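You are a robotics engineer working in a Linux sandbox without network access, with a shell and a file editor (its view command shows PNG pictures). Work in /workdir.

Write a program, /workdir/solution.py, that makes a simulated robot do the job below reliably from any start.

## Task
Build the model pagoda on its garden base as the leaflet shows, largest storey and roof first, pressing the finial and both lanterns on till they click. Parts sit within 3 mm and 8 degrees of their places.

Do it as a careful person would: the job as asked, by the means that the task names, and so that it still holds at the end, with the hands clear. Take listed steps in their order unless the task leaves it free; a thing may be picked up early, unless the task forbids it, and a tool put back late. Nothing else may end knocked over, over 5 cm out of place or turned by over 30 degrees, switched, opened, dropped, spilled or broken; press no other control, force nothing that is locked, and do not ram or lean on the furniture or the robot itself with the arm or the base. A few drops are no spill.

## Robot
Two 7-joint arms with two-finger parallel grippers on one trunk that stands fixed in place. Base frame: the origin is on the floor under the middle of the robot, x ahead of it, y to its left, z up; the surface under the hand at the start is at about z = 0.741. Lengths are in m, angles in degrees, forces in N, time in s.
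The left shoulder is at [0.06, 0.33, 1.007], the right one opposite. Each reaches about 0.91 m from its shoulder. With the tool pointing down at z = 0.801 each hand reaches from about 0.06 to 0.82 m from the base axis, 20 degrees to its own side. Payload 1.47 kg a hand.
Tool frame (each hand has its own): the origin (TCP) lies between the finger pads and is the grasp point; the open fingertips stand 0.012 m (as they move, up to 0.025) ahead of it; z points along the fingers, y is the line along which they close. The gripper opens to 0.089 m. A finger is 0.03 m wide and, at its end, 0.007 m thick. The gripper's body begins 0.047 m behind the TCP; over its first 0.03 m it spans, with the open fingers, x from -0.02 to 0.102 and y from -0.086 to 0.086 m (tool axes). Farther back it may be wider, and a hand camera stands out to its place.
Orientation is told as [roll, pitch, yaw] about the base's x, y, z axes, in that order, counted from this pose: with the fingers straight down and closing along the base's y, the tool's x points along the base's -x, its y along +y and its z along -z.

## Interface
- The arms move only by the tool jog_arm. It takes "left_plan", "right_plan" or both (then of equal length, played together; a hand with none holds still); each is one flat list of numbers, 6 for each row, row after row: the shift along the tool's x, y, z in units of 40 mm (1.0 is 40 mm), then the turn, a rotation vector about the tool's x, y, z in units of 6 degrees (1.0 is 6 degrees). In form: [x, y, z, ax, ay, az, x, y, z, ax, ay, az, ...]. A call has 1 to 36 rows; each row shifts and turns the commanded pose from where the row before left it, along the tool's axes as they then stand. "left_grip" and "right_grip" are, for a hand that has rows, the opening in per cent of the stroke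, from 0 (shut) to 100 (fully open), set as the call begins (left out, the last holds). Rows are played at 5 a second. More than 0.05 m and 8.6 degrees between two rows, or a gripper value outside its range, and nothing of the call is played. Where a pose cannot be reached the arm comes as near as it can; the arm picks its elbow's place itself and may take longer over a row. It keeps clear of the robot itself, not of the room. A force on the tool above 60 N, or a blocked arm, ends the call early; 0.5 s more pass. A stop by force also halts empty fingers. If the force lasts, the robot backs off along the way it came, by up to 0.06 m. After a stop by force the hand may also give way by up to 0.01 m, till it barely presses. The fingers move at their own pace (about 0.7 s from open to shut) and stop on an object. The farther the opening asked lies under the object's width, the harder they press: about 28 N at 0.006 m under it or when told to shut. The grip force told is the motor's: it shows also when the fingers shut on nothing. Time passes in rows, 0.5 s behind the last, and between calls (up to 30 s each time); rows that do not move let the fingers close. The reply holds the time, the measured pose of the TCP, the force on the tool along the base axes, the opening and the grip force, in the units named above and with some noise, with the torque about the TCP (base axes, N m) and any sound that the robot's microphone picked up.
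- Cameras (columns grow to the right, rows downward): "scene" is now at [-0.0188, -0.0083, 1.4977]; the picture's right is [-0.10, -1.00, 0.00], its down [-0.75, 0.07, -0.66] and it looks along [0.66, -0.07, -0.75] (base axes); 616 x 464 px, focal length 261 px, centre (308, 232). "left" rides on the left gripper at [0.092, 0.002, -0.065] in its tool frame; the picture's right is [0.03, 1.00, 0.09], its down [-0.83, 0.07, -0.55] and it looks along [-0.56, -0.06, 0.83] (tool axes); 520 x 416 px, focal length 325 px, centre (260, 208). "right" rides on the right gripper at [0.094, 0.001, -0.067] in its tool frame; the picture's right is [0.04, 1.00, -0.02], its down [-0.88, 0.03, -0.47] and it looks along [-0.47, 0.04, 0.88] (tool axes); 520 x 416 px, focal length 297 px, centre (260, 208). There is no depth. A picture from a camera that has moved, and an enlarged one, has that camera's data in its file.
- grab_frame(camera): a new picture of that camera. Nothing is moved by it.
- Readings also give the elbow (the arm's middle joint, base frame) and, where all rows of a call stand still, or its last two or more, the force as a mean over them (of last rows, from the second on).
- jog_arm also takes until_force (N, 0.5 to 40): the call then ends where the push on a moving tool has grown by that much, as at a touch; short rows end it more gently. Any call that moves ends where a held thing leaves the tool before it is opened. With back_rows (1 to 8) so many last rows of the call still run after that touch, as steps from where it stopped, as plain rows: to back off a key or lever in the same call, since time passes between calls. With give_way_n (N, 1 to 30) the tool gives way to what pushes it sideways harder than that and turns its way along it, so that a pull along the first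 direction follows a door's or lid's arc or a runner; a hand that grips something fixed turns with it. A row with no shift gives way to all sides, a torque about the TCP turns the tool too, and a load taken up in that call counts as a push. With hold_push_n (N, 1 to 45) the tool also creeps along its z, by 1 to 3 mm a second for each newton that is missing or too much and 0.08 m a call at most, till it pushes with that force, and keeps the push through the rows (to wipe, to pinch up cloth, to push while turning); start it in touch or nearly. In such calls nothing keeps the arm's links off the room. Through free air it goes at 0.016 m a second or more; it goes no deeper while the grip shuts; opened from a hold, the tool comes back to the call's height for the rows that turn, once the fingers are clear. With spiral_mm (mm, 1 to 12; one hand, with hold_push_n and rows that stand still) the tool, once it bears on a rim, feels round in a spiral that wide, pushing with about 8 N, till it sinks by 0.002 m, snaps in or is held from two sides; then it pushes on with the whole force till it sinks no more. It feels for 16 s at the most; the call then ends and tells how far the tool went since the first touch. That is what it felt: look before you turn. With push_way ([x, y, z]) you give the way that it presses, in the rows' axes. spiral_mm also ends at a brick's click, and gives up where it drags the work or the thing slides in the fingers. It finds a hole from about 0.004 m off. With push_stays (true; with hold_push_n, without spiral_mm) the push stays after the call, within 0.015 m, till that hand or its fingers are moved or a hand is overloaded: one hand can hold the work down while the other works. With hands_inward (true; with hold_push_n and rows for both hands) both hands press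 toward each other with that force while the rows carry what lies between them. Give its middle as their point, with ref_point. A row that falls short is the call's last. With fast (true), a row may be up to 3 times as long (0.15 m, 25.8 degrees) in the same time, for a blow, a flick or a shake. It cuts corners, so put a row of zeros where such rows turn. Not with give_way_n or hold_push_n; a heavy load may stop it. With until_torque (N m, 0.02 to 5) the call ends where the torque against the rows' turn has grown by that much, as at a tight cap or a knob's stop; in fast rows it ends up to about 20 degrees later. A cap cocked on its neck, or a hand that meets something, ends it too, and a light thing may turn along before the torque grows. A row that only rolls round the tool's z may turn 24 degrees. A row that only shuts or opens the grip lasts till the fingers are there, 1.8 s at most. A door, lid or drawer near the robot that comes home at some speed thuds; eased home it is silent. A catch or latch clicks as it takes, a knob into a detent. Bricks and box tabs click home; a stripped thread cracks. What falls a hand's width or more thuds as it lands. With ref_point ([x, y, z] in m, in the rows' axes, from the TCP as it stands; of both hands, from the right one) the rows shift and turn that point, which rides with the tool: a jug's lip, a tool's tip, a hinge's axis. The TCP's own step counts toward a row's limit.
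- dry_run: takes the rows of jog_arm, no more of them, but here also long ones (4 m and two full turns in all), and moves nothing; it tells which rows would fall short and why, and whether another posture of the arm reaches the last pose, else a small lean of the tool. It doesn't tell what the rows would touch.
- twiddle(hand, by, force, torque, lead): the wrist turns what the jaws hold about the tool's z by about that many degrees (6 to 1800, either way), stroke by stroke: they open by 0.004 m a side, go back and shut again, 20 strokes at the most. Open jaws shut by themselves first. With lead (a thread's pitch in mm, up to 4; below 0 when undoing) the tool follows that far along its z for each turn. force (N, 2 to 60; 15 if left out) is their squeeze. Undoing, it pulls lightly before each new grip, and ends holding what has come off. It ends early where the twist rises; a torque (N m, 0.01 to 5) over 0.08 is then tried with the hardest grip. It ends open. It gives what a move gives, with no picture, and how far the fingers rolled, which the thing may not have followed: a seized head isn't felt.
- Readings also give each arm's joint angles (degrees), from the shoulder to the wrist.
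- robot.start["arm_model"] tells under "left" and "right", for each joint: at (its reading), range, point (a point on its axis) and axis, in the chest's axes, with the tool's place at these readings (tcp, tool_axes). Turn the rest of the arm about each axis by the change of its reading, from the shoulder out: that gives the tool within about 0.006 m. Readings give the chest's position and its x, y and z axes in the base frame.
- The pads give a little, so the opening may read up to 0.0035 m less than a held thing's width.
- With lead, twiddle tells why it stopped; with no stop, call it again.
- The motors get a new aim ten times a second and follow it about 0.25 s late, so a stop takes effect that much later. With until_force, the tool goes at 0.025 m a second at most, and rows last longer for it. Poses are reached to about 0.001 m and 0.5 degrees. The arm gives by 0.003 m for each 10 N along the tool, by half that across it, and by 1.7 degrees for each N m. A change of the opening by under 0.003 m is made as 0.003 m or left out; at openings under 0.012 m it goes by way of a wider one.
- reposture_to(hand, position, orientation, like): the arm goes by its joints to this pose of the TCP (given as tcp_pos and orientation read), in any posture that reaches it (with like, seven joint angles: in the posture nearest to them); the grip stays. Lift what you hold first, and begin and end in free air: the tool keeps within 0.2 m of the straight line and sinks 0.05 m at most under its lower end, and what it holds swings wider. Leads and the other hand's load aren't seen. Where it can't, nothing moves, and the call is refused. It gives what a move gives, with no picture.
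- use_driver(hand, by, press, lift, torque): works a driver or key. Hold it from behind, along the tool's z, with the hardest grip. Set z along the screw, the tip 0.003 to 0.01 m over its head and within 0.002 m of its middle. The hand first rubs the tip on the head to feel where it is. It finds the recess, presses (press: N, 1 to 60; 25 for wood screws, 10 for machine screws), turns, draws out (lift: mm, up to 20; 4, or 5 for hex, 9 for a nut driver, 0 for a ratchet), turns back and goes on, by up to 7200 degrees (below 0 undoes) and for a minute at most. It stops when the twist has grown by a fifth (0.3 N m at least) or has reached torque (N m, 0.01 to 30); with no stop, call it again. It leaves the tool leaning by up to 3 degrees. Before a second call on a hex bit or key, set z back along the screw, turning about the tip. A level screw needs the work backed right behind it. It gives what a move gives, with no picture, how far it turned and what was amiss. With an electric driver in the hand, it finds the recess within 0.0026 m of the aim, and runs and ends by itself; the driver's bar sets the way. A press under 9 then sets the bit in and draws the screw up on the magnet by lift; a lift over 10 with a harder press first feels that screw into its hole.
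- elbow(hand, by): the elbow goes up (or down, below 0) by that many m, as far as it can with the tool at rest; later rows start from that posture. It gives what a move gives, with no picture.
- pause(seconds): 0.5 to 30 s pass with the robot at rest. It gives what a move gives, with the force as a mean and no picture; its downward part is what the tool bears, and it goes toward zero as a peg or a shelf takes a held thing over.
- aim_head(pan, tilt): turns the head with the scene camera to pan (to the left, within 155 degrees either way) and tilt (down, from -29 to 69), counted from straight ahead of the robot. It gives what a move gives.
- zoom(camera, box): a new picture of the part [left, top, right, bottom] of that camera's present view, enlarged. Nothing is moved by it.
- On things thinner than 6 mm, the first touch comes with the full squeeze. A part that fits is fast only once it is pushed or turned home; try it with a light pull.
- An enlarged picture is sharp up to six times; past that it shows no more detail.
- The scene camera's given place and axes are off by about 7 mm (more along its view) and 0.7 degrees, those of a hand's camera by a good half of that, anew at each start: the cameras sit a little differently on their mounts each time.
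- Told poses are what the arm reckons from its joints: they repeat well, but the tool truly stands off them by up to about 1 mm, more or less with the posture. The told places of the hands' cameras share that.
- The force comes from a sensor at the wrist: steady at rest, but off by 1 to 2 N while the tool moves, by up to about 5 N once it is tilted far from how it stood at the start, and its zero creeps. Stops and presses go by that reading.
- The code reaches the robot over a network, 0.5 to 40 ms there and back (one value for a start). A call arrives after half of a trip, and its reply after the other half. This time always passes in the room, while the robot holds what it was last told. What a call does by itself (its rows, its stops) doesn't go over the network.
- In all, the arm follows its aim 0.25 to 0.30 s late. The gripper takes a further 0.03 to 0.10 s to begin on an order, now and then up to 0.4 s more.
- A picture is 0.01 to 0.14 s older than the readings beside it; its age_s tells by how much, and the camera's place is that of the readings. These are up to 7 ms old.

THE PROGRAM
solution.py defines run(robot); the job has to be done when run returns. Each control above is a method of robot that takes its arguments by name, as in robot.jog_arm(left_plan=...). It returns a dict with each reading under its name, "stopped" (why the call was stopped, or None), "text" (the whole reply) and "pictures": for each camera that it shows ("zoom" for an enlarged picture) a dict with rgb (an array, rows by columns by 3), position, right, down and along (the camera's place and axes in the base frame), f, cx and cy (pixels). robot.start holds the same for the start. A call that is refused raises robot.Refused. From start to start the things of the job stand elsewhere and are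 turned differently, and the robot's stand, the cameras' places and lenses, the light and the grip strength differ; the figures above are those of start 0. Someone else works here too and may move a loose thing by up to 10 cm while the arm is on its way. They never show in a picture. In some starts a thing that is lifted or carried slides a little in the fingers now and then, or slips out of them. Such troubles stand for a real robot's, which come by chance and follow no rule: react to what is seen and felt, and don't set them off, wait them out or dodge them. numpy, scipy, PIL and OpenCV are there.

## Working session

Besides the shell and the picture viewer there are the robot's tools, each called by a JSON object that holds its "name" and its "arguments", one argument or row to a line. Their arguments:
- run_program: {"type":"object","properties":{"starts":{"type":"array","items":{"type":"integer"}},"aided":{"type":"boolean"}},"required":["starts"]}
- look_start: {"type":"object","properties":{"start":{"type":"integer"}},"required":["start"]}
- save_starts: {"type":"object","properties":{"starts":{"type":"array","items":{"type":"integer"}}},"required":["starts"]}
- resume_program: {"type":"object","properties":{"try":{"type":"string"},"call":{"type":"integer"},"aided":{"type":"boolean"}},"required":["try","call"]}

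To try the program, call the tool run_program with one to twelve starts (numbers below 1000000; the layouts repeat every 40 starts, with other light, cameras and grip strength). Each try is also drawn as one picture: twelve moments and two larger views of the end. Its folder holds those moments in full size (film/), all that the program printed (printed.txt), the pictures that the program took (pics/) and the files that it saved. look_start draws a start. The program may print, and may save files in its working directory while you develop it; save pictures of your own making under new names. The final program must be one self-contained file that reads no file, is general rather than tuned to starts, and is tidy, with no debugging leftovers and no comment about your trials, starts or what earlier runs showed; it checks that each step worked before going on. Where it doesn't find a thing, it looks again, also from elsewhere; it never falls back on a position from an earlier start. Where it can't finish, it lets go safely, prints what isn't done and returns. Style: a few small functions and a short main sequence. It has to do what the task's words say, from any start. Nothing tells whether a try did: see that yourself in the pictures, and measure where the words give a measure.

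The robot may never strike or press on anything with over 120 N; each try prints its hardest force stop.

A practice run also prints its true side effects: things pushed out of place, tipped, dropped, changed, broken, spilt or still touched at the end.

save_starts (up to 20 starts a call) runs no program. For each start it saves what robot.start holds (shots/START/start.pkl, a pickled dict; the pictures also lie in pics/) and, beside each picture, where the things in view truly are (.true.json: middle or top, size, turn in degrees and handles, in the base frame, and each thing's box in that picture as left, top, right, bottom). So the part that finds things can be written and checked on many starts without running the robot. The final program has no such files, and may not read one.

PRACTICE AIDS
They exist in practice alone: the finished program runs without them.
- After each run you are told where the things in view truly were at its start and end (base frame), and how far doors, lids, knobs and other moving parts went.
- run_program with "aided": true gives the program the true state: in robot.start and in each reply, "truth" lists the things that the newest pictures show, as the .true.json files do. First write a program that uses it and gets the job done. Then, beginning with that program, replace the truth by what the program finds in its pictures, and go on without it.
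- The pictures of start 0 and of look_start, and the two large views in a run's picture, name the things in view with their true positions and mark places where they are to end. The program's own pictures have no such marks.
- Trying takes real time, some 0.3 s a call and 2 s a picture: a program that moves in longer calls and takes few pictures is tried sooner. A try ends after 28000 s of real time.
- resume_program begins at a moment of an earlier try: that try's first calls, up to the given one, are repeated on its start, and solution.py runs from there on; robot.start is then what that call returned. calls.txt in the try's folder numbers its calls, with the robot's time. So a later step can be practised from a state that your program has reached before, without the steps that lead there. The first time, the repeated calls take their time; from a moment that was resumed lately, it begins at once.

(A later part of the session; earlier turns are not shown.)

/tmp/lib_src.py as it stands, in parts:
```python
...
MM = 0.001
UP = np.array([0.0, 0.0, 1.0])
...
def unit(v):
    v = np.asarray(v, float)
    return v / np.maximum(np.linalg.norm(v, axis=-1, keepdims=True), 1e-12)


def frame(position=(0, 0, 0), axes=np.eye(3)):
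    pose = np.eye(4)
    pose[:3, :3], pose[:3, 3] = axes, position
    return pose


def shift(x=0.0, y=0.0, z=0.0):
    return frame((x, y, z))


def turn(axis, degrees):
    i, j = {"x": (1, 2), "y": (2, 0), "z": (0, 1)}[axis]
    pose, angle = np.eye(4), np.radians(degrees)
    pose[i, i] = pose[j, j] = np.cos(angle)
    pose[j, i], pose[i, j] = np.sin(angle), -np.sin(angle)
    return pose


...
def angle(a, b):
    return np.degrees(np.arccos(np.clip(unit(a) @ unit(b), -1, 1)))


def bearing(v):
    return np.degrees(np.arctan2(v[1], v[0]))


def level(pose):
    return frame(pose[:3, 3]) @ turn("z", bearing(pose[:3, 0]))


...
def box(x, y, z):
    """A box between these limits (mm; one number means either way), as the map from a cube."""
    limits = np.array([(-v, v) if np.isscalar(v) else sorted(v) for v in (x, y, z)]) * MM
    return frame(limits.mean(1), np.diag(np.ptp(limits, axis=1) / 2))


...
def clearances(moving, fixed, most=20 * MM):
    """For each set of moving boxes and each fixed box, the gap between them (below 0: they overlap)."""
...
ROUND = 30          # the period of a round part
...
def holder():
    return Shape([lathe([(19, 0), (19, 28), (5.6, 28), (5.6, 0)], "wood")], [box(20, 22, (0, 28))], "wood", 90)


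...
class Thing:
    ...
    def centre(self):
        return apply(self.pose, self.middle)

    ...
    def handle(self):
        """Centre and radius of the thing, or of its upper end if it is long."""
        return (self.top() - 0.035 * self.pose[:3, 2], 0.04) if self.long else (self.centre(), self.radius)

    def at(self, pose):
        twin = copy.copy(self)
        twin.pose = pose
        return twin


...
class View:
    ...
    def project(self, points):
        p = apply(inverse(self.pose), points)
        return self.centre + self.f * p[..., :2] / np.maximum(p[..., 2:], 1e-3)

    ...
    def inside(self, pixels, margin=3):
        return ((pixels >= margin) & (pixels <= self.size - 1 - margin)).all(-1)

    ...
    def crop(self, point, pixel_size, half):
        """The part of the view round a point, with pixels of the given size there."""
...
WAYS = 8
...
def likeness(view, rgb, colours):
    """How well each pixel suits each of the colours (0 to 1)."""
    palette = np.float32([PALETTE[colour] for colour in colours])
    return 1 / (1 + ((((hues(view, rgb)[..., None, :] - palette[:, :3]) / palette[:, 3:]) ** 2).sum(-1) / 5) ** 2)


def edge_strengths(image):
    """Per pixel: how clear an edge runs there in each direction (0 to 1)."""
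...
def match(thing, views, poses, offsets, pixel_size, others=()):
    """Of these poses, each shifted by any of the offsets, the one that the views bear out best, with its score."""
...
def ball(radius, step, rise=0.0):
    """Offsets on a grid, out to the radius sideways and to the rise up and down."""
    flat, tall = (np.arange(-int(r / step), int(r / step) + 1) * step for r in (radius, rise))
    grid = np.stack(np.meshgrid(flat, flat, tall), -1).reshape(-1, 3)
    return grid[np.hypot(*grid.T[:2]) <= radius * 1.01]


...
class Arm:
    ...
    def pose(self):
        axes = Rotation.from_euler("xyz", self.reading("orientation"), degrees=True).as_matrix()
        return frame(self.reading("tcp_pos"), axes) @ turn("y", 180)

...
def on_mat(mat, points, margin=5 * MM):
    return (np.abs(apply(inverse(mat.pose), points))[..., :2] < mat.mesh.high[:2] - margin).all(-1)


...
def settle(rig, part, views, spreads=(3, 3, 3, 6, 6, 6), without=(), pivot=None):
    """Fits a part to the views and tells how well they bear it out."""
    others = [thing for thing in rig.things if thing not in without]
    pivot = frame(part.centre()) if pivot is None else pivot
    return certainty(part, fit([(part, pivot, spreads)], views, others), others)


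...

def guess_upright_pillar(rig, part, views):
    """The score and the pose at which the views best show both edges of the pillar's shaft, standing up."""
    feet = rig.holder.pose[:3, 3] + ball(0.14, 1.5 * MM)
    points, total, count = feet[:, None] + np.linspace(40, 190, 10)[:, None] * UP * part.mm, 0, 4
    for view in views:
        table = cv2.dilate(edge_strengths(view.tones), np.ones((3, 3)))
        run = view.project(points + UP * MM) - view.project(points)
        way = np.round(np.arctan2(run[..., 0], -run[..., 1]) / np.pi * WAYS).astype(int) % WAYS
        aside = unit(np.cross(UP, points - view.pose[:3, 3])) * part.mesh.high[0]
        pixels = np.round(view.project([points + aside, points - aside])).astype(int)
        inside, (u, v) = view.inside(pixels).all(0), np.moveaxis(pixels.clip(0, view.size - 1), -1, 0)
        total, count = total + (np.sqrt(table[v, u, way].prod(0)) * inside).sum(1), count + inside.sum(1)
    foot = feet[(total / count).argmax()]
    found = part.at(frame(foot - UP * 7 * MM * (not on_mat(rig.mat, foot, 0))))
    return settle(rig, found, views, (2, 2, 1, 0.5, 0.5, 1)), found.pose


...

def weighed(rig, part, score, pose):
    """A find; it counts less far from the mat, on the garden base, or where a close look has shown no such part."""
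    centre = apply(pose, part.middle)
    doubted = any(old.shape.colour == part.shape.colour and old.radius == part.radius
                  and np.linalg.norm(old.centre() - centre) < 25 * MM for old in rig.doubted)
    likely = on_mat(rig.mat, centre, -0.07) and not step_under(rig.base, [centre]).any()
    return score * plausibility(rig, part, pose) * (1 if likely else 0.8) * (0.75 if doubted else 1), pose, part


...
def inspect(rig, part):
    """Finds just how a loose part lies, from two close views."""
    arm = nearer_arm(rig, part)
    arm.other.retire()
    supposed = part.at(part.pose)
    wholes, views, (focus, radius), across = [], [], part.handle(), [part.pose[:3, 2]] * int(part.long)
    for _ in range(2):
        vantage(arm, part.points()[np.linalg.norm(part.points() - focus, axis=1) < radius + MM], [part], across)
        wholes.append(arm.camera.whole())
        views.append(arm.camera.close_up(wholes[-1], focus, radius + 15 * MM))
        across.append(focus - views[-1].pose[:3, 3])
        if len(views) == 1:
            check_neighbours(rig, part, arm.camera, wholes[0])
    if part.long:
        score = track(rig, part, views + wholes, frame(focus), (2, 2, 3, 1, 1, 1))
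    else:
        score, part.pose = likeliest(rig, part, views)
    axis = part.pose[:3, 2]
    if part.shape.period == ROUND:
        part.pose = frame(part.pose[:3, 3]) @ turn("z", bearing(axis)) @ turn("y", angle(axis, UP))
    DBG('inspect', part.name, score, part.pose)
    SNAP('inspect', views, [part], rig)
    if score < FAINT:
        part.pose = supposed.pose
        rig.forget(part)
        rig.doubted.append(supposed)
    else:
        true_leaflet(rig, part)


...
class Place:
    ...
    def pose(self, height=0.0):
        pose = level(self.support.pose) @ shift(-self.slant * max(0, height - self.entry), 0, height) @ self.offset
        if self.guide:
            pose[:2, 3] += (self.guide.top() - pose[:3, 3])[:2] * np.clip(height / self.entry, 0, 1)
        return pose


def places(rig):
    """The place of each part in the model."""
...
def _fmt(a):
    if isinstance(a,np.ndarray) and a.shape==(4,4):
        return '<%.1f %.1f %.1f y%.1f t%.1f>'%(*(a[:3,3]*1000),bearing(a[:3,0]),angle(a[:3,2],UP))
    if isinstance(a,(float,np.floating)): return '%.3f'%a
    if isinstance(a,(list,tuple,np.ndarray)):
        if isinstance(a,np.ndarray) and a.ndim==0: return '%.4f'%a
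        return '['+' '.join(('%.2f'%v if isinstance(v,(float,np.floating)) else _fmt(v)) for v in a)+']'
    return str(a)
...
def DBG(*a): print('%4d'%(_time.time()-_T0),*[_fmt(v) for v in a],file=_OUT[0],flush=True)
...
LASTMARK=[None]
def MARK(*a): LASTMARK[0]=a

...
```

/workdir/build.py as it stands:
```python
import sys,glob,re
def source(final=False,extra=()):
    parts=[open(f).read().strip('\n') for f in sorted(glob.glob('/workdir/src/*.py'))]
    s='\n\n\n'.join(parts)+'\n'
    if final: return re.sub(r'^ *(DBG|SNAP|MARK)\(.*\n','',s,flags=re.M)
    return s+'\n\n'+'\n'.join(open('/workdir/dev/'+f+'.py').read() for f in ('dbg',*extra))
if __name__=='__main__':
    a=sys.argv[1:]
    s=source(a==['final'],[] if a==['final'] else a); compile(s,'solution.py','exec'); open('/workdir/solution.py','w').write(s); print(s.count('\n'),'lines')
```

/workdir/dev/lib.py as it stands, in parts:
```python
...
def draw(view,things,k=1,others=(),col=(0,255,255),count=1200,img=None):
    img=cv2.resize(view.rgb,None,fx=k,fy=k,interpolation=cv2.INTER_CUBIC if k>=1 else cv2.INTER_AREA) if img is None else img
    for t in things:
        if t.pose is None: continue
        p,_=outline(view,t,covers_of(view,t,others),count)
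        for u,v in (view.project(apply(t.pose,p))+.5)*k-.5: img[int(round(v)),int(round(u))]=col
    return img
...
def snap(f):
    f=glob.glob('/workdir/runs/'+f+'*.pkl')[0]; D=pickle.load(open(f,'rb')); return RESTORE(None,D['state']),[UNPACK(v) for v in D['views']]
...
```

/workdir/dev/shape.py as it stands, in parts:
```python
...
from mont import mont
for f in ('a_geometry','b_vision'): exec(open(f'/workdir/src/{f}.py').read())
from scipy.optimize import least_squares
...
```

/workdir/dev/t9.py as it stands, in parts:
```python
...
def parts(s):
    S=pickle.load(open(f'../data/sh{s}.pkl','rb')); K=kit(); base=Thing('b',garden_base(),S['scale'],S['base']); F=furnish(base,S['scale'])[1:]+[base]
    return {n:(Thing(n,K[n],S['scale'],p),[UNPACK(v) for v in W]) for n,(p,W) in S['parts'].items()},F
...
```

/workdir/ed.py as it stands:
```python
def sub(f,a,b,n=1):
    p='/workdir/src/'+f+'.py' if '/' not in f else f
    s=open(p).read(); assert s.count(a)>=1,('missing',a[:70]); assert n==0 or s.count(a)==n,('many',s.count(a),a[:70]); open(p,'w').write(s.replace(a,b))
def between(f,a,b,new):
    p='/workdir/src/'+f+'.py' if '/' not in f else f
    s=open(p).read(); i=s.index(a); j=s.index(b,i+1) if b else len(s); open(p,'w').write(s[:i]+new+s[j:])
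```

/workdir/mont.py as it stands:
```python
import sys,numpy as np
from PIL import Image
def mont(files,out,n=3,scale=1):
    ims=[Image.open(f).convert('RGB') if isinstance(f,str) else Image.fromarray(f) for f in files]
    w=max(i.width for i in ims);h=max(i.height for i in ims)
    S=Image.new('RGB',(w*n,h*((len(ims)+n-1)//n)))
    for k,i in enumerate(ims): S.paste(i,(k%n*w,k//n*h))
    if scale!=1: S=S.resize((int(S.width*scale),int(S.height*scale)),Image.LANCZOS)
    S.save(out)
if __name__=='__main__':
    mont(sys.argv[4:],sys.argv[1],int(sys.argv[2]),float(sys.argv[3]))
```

```bash
cd /workdir && cat > /tmp/e3.py <<'E'
from ed import *
between('g_survey','def guess_upright_pillar','def weighed','''def shaft_clarity(part, views, ends):
    """For each pair of ends, how clearly the views show both edges of the pillar's shaft between them."""
    points, axes, total, count = np.linspace(*ends, 10, axis=1), unit(ends[1] - ends[0])[:, None], 0, 4
    for view in views:
        table = cv2.dilate(edge_strengths(view.tones), np.ones((3, 3)))
        run = view.project(points + axes * MM) - view.project(points)
        way = np.round(np.arctan2(run[..., 0], -run[..., 1]) / np.pi * WAYS).astype(int) % WAYS
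        aside = unit(np.cross(axes, points - view.pose[:3, 3])) * part.mesh.high[0]
        pixels = np.round(view.project([points + aside, points - aside])).astype(int)
        inside, (u, v) = view.inside(pixels).all(0), np.moveaxis(pixels.clip(0, view.size - 1), -1, 0)
        total, count = total + (np.sqrt(table[v, u, way].prod(0)) * inside).sum(1), count + inside.sum(1)
    return total / count


def guess_upright_pillar(rig, part, views):
    """The score and the pose at which the views best show the pillar standing up."""
    feet = rig.holder.pose[:3, 3] + ball(0.14, 1.5 * MM)
    foot = feet[shaft_clarity(part, views, [feet + UP * height * part.mm for height in (40, 190)]).argmax()]
    found = part.at(frame(foot - UP * 7 * MM * (not on_mat(rig.mat, foot, 0))))
    return settle(rig, found, views, (2, 2, 1, 0.5, 0.5, 1)), found.pose


def wooden_bars(view):
    """Rays through both ends of the longest narrow, wood-coloured bars in a view."""
    edges, ridge = cv2.dilate(edge_strengths(view.tones), np.ones((3, 3))), 0
    for way, half in itertools.product(range(WAYS), (5, 7, 9, 12)):
        aside = np.round(turn("z", 180 * way / WAYS)[1::-1, 0] * half).astype(int)
        ridge = np.maximum(ridge, np.roll(edges[..., way], aside, (0, 1)) * np.roll(edges[..., way], -aside, (0, 1)))
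    marks = np.uint8(ridge * likeness(view, view.rgb, ["wood"])[..., 0] > 0.2)
    lines = cv2.HoughLinesP(cv2.erode(marks, np.ones((3, 3))), 1, 0.005, 40, minLineLength=60, maxLineGap=25)
    MARK(marks, lines)
    ends = np.reshape([] if lines is None else lines, (-1, 2, 2))
    return view.rays(ends[np.argsort(np.linalg.norm(ends[:, 0] - ends[:, 1], axis=1))[-15:]])


def guess_fallen_pillar(rig, part, views):
    """Scores and poses of the pillar, lying or leaning, where the bars of two views meet or one lies on a level."""
    bars = [(view.pose[:3, 3], rays) for view in views for rays in wooden_bars(view)]
    planes = [(rig.mat.pose[:3, 3] + UP * height * MM, UP) for height in (-2, 5, 18)]
    planes += [(eye, np.cross(*rays)) for eye, rays in bars]
    ends = np.reshape([eye + rays * ((spot - eye) @ normal / (rays @ normal + 1e-12))[:, None]
                       for eye, rays in bars for spot, normal in planes], (-1, 2, 3))
    lengths, heights = np.linalg.norm(ends[:, 0] - ends[:, 1], axis=1), ends[..., 2] - rig.mat.pose[2, 3]
    likely = (lengths < 0.28) & (np.abs(heights - 0.13) < 0.14).all(1) & on_mat(rig.mat, ends, -0.2).all(1)
    ends, finds = ends[likely], []
    worths = shaft_clarity(part, views, ends.transpose(1, 0, 2)) * np.minimum(lengths[likely], 0.2) ** 0.5
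    while len(finds) < 4 and worths.max(initial=0) > 0:
        a, b = ends[worths.argmax()]
        worths[np.linalg.norm(np.cross(ends - a, unit(b - a)), axis=2).max(1) < 15 * MM] = 0
        for axis in (b - a, a - b):
            poses = [frame((a + b) / 2) @ pointing(axis) @ shift(z=-along * MM) for along in range(30, 200, 5)]
            found = part.at(match(part, views, poses, ball(3 * MM, 1.5 * MM), 1.2 * MM, rig.things)[1])
            finds.append((settle(rig, found, views, (3, 3, 3, 2, 2, 2)), found.pose))
            DBG('  fallen', *finds[-1])
    return finds


def plausibility(rig, part, pose):
    """Less than 1 if a part at this pose would have its core within the desk, the leaflet or the model's lower parts."""
    (focus, radius), nest = part.at(pose).handle(), (part, places(rig)[part].support)
    solid = [rig.desk, rig.mat, rig.leaflet, rig.base] + [thing for thing in rig.built if thing not in nest and not thing.long]
    core = frame(focus) @ box(0.2 * radius / MM, 0.2 * radius / MM, 0.5)
    gap = clearances(core[None, None], np.concatenate([thing.pose @ thing.boxes for thing in solid])).min()
    if part.long:
        gap = min(gap, pose[2, 3] - rig.mat.pose[2, 3] + 9 * MM)
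    return np.interp(gap / MM, (-5, 0), (0.5, 1))


''')
sub('a_geometry','''def level(pose):''','''def pointing(axis):
    """Axes whose z runs along this one."""
    return turn("z", bearing(axis)) @ turn("y", angle(axis, UP))


def level(pose):''',1)
sub('h_look','''    axis = part.pose[:3, 2]
    if part.shape.period == ROUND:
        part.pose = frame(part.pose[:3, 3]) @ turn("z", bearing(axis)) @ turn("y", angle(axis, UP))
''','''    if part.shape.period == ROUND:
        part.pose = frame(part.pose[:3, 3]) @ pointing(part.pose[:3, 2])
''',1)
E
PYTHONPATH=. python3 /tmp/e3.py; cd dev; grep -n "def MARK" -A3 *.py ../build.py ../src/*.py | head; cat > t8.py <<'E'
from lib import *
from lib import _fmt
import lib
ims=[]
for s in sys.argv[1:]:
    rig,V=snap(s); part=rig.parts[13]; old=part.pose; part.pose=None
    t=time.time(); F=guess_fallen_pillar(rig,part,V)
    print(s,'old',None if old is None else _fmt(old),'%.0fs'%(time.time()-t))
    if F:
        best=max((weighed(rig,part,*f) for f in F),key=first); print('  best',best[0],_fmt(best[1]))
        P=part.at(best[1]); V=sorted(V,key=lambda v:-v.inside(v.project(P.points())).mean())[:2]
        for v in V:
            ims.append(draw(v.crop(P.centre(),0.6*MM,260),[P],1,rig.things,count=400))
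mont(ims,'../pics/m.png',4,1)
E
python3 t8.py 047_start88/s075 046_start51/s075 045_start63/s074 045_start42/s076 045_start55/s087 036_start34/s092
```

```text
dbg.py:17:def MARK(*a): LASTMARK[0]=a
dbg.py-18-
dbg.py-19-_N=[0,0]
dbg.py-20-def OVERLAY(view,things,others,k=1,count=500,col=(0,255,255)):
   2   fallen 0.334 <643.9 -148.2 926.0 y90.5 t90.5>
   3   fallen 0.312 <625.5 -368.2 922.4 y86.9 t89.3>
   4   fallen 0.334 <549.2 5.4 770.1 y79.5 t90.2>
   5   fallen 0.389 <656.3 -167.7 770.2 y-23.6 t90.3>
047_start88/s075 old None 5s
  best 0.3341948656449455 <643.9 -148.2 926.0 y90.5 t90.5>
   7   fallen 0.264 <660.6 387.3 745.5 y87.5 t90.8>
   8   fallen 0.199 <677.4 206.3 743.6 y77.5 t89.4>
   8   fallen 0.255 <648.4 385.9 762.2 y-81.6 t89.7>
   9   fallen 0.202 <659.7 266.1 763.2 y93.4 t89.8>
046_start51/s075 old None 4s
  best 0.1711399028498437 <648.4 385.9 762.2 y-81.6 t89.7>
  11   fallen 0.160 <824.6 118.6 766.0 y7.6 t91.1>
  12   fallen 0.116 <563.7 91.0 763.6 y-163.9 t91.0>
  13   fallen 0.406 <721.6 -27.7 762.1 y-52.8 t90.0>
  14   fallen 0.460 <785.0 -218.8 759.5 y-171.7 t89.8>
045_start63/s074 old <782.7 -216.7 762.0 y136.0 t90.0> 5s
  best 0.40647342116103047 <721.6 -27.7 762.1 y-52.8 t90.0>
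  16   fallen 0.427 <719.9 -97.5 753.3 y-38.2 t90.0>
  17   fallen 0.390 <551.7 -314.8 751.8 y107.4 t89.6>
  17   fallen 0.556 <716.8 -100.9 755.7 y140.1 t90.0>
  18   fallen 0.393 <551.5 -314.0 755.7 y127.1 t89.8>
045_start42/s076 old <717.2 -100.8 753.7 y-116.5 t90.0> 4s
  best 0.5556599110473498 <716.8 -100.9 755.7 y140.1 t90.0>
  20   fallen 0.269 <770.6 211.8 749.4 y-109.0 t89.5>
  21   fallen 0.204 <720.0 -16.3 751.1 y-101.3 t91.0>
  22   fallen 0.225 <698.4 120.6 793.7 y89.8 t101.3>
  23   fallen 0.235 <696.4 -160.1 737.5 y89.2 t78.4>
045_start55/s087 old <618.2 -383.0 757.2 y-57.2 t90.0> 5s
  best 0.18247838332441815 <770.6 211.8 749.4 y-109.0 t89.5>
  25   fallen 0.260 <648.7 380.4 894.2 y119.6 t122.4>
  26   fallen 0.261 <709.8 265.8 814.5 y119.5 t58.2>
  27   fallen 0.155 <772.8 19.4 783.0 y-119.8 t45.9>
  27   fallen 0.199 <666.8 -160.0 984.0 y-119.8 t133.9>
036_start34/s092 old <778.0 -249.7 755.0 y160.4 t90.4> 4s
  best 0.26054319929281633 <709.8 265.8 814.5 y119.5 t58.2>
```

View /workdir/pics/m.png

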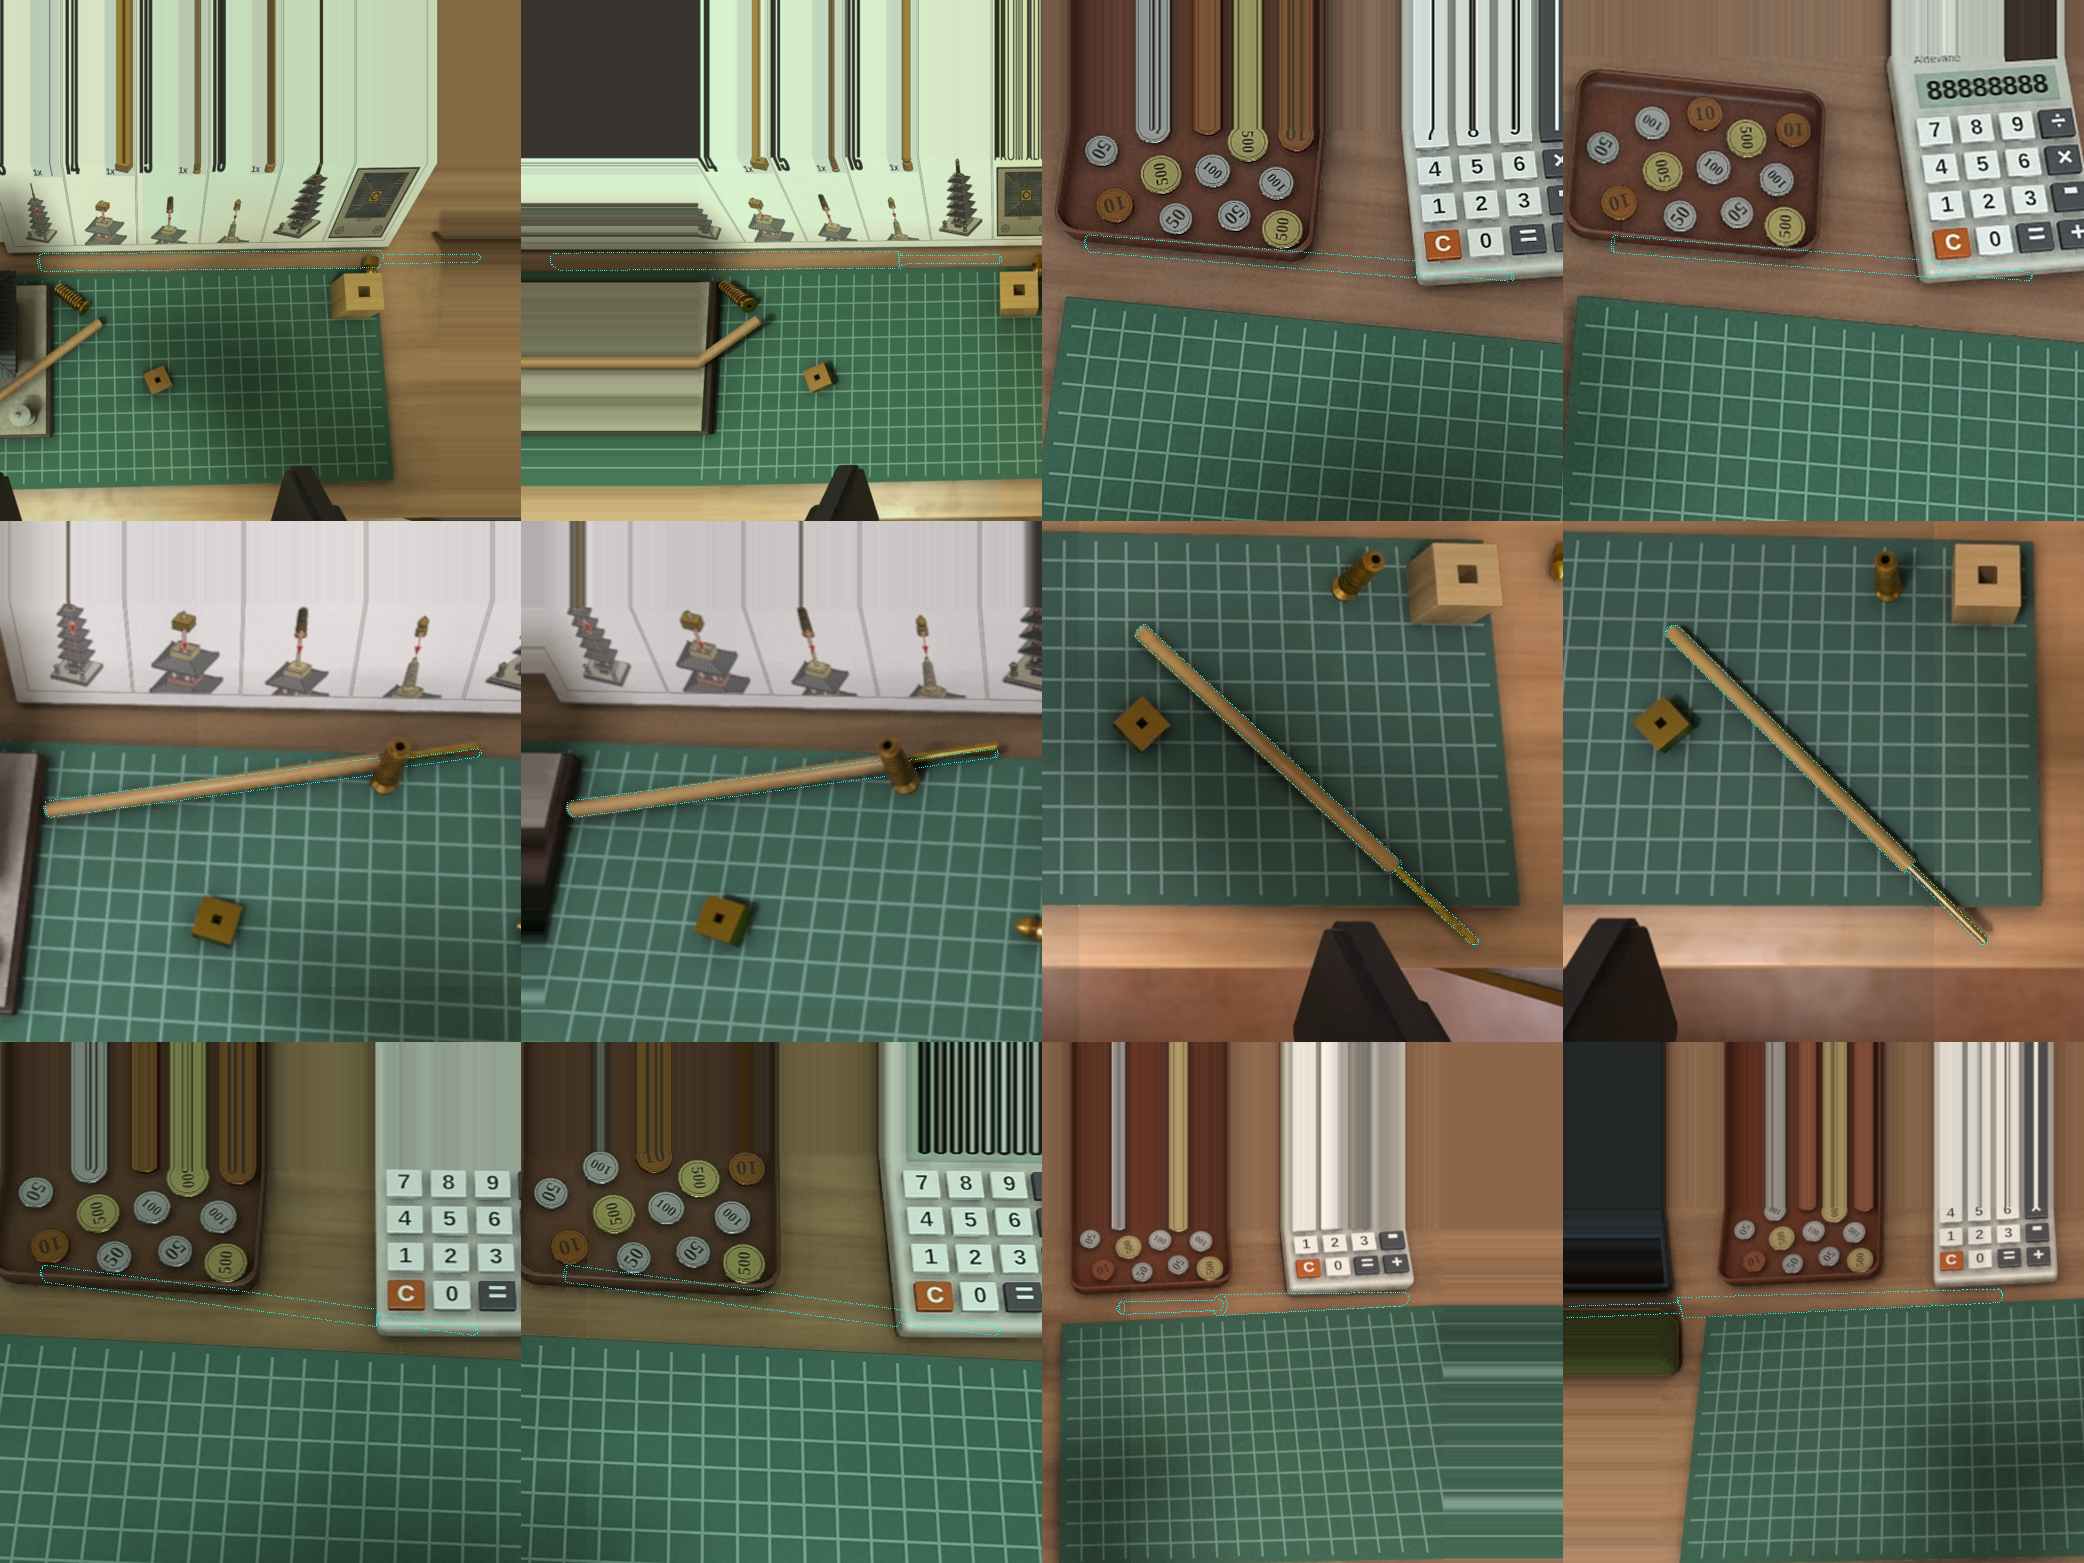

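```bash
cd /workdir/dev && cat > t9.py <<'E'
from lib import *
ims=[]
for s in sys.argv[1:]:
    s,k=s.split(':')
    rig,V=snap(s)
    for i in k:
        v=V[int(i)]; wooden_bars(v); m,L=LASTMARK[0]; im=v.rgb.copy(); im[m>0]=(255,0,255)
        for l in ([] if L is None else L[:,0]): cv2.line(im,tuple(l[:2]),tuple(l[2:]),(0,255,255),1)
        ims.append(cv2.resize(im,None,fx=.65,fy=.65,interpolation=cv2.INTER_AREA))
mont(ims,'../pics/m.png',3,1)
E
python3 t9.py 047_start88/s075:02 046_start51/s075:023 045_start55/s087:23 036_start34/s092:23
```

```text
(no output)
```

View /workdir/pics/m.png

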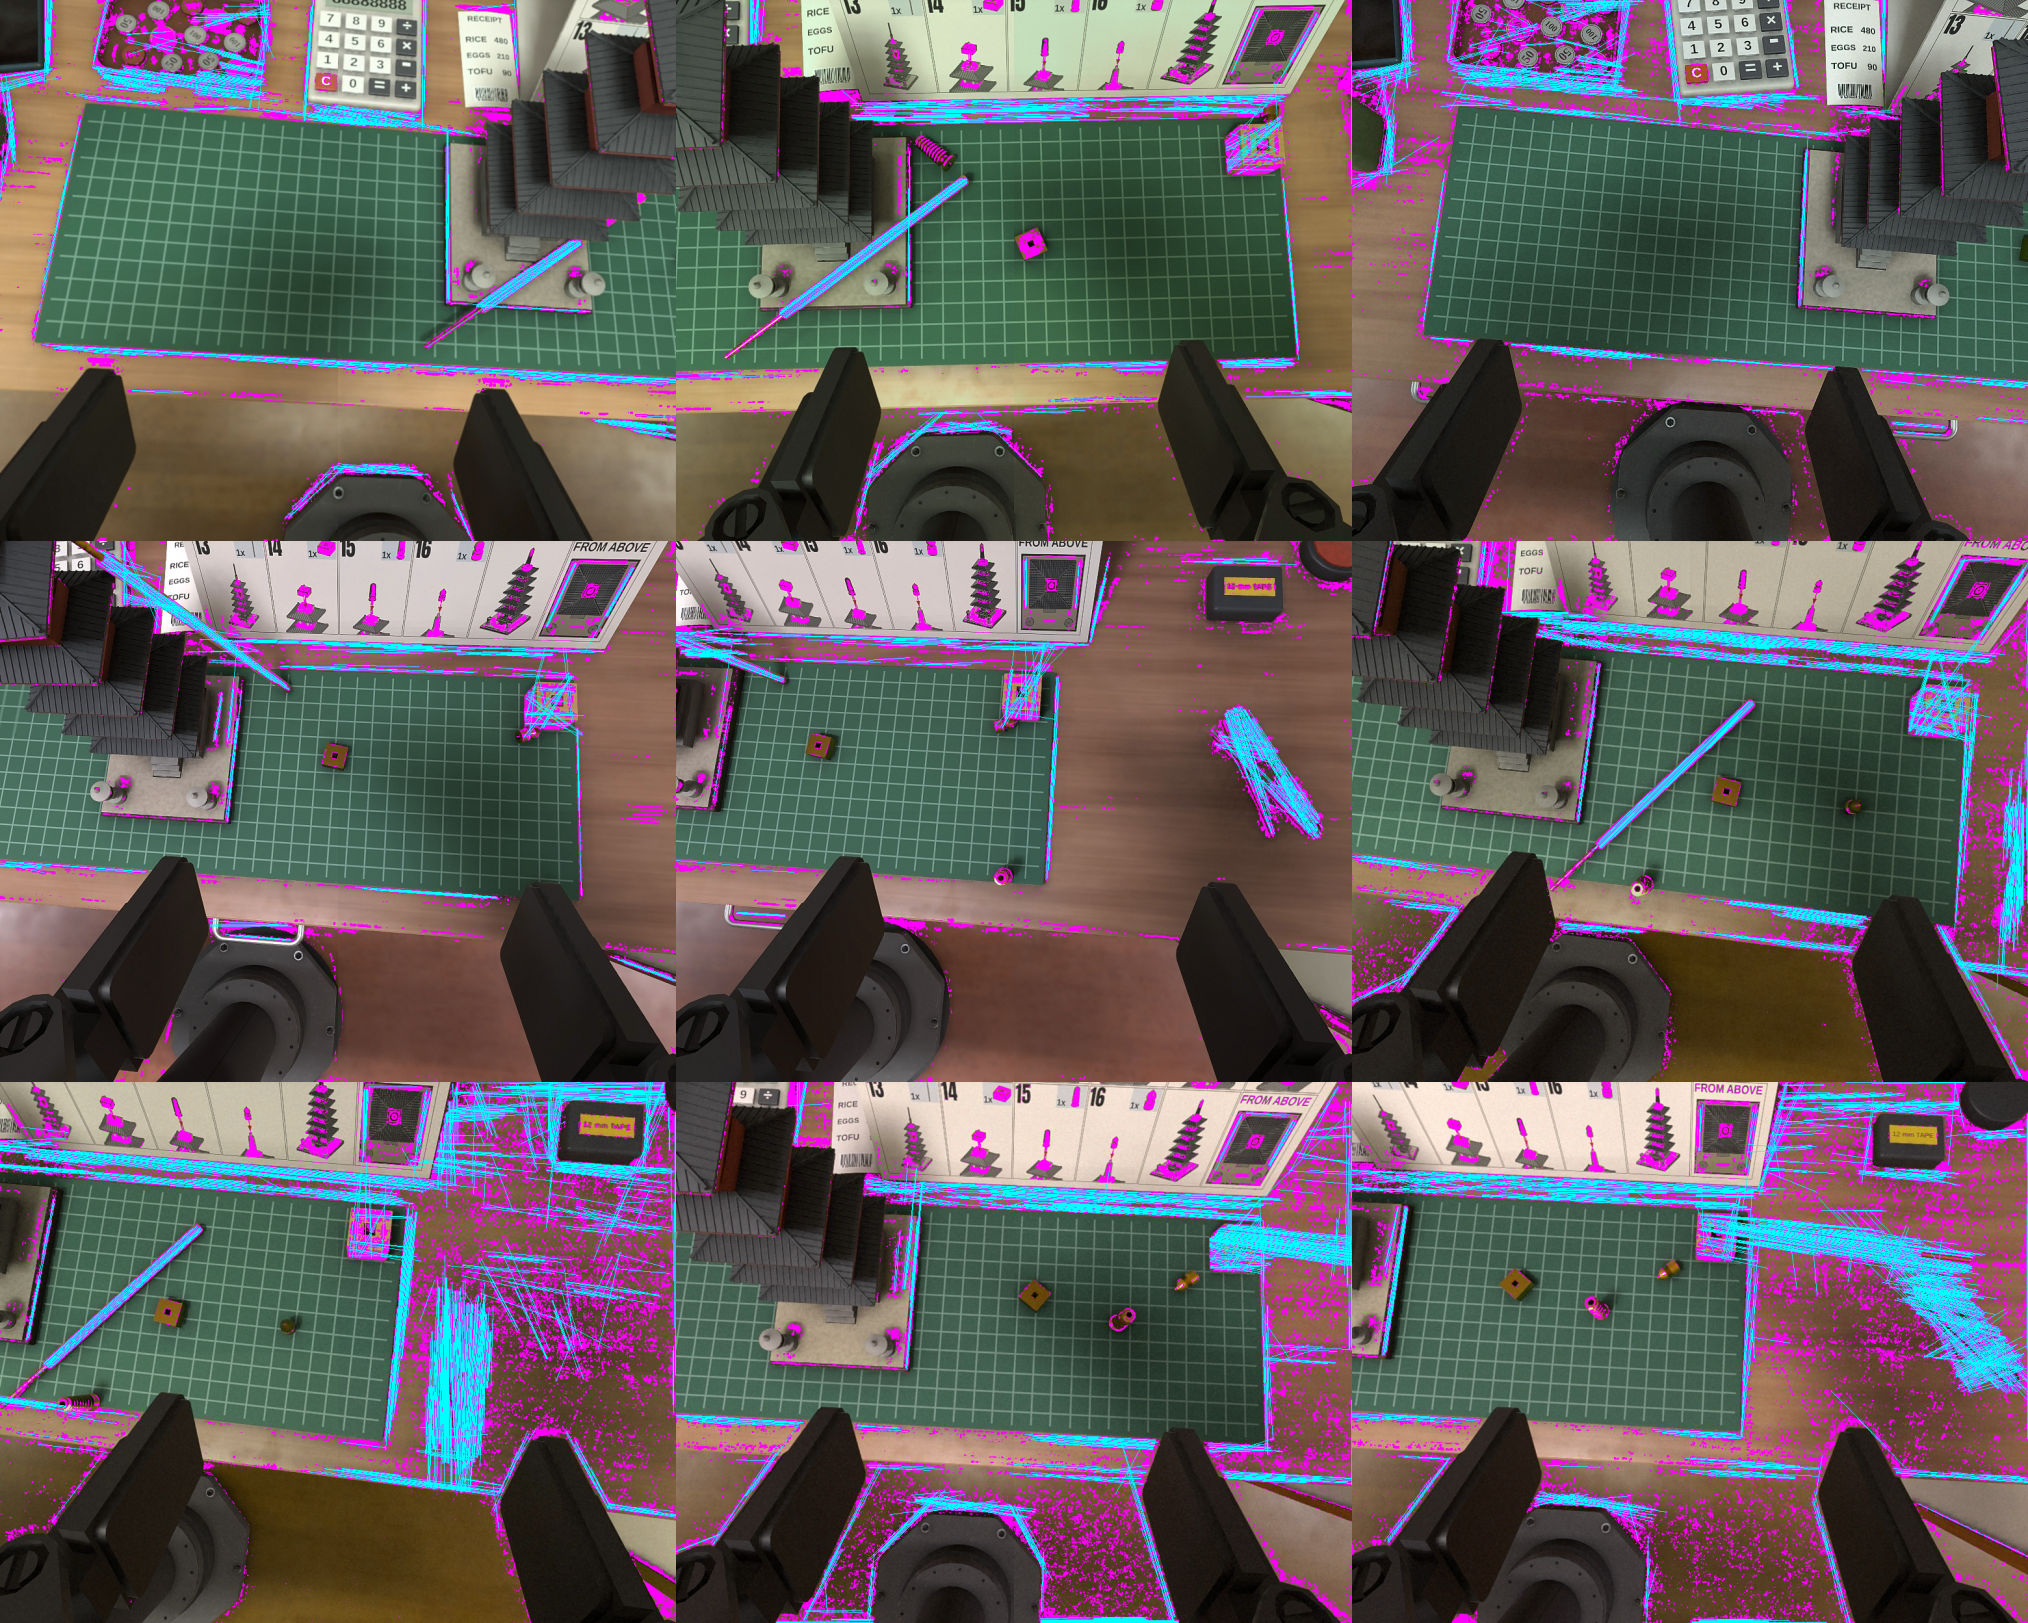

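```bash
cd /workdir && cat > /tmp/e4.py <<'E'
from ed import *
between('g_survey','''    edges, ridge = cv2.dilate''','''    MARK(marks''','''    wood = likeness(view, cv2.blur(view.rgb, (3, 3)), ["wood"])[..., 0]
    marks = cv2.erode(np.uint8(cv2.morphologyEx(cv2.blur(wood, (3, 3)), cv2.MORPH_TOPHAT, np.ones((21, 21))) > 0.3), np.ones((5, 5)))
    lines = cv2.HoughLinesP(marks, 1, 0.005, 40, minLineLength=60, maxLineGap=50)
''')
sub('g_survey','''    likely = (lengths < 0.28) & (np.abs(heights - 0.13) < 0.14).all(1) & on_mat(rig.mat, ends, -0.2).all(1)
''','''    likely = (lengths < 0.28) & (np.abs(heights - 0.13) < 0.14).all(1) & on_mat(rig.mat, ends, -0.2).all(1)
    likely &= (heights.max(1) - 35 * MM) * lengths < np.ptp(heights, axis=1) * 0.27
''',1)
E
PYTHONPATH=. python3 /tmp/e4.py; cd dev; python3 t9.py 047_start88/s075:02 046_start51/s075:023 045_start55/s087:23 036_start34/s092:23; cp ../pics/m.png ../pics/m2.png; python3 t8.py 047_start88/s075 046_start51/s075 045_start63/s074 045_start42/s076 045_start55/s087 036_start34/s092
```

```text
   1   fallen 0.342 <549.2 5.3 770.2 y94.0 t90.2>
   3   fallen 0.400 <657.1 -168.8 769.4 y47.8 t89.9>
   4   fallen 0.169 <521.8 50.8 750.9 y-60.7 t84.2>
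   5   fallen 0.294 <658.4 -172.6 772.8 y-59.2 t93.5>
047_start88/s075 old None 6s
  best 0.3203402513537842 <657.1 -168.8 769.4 y47.8 t89.9>
   7   fallen 0.347 <615.6 -64.2 929.2 y137.6 t161.1>
   8   fallen 0.320 <654.0 -128.1 695.5 y137.5 t17.3>
   8   fallen 0.266 <653.8 -20.5 877.1 y79.9 t137.5>
   9   fallen 0.238 <626.9 -172.6 715.2 y79.9 t43.1>
046_start51/s075 old None 4s
  best 0.1736375047422874 <615.6 -64.2 929.2 y137.6 t161.1>
  11   fallen 0.365 <722.1 -25.2 758.4 y124.0 t90.5>
  12   fallen 0.444 <785.9 -218.0 757.4 y142.6 t89.6>
  13   fallen 0.477 <718.4 -28.9 766.4 y-175.8 t90.3>
  14   fallen 0.371 <783.1 -218.5 762.6 y141.1 t87.8>
045_start63/s074 old <782.7 -216.7 762.0 y136.0 t90.0> 4s
  best 0.47667901668301116 <718.4 -28.9 766.4 y-175.8 t90.3>
  15   fallen 0.559 <717.2 -100.7 754.3 y-52.8 t90.0>
  16   fallen 0.417 <552.2 -313.5 754.5 y127.9 t89.8>
  16   fallen 0.557 <717.3 -100.8 753.4 y134.5 t90.1>
  17   fallen 0.107 <554.3 -309.2 737.6 y51.8 t87.8>
045_start42/s076 old <717.2 -100.8 753.7 y-116.5 t90.0> 3s
  best 0.5587959211728616 <717.2 -100.7 754.3 y-52.8 t90.0>
  19   fallen 0.297 <439.3 -188.3 754.8 y-90.4 t89.6>
  20   fallen 0.477 <618.4 -383.2 757.6 y-128.0 t90.1>
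  21   fallen 0.213 <633.0 24.6 886.5 y133.6 t142.6>
  21   fallen 0.219 <717.1 -64.9 730.8 y133.8 t38.4>
045_start55/s087 old <618.2 -383.0 757.2 y-57.2 t90.0> 4s
  best 0.4765542759022638 <618.4 -383.2 757.6 y-128.0 t90.1>
  23   fallen 0.070 <804.4 192.6 747.7 y13.4 t90.1>
  24   fallen 0.064 <652.4 182.6 745.5 y-1.1 t89.6>
  24   fallen 0.130 <843.8 204.3 767.8 y8.2 t90.4>
  25   fallen 0.163 <612.6 186.5 763.1 y1.8 t88.5>
036_start34/s092 old <778.0 -249.7 755.0 y160.4 t90.4> 3s
  best 0.13017870234426876 <843.8 204.3 767.8 y8.2 t90.4>
```

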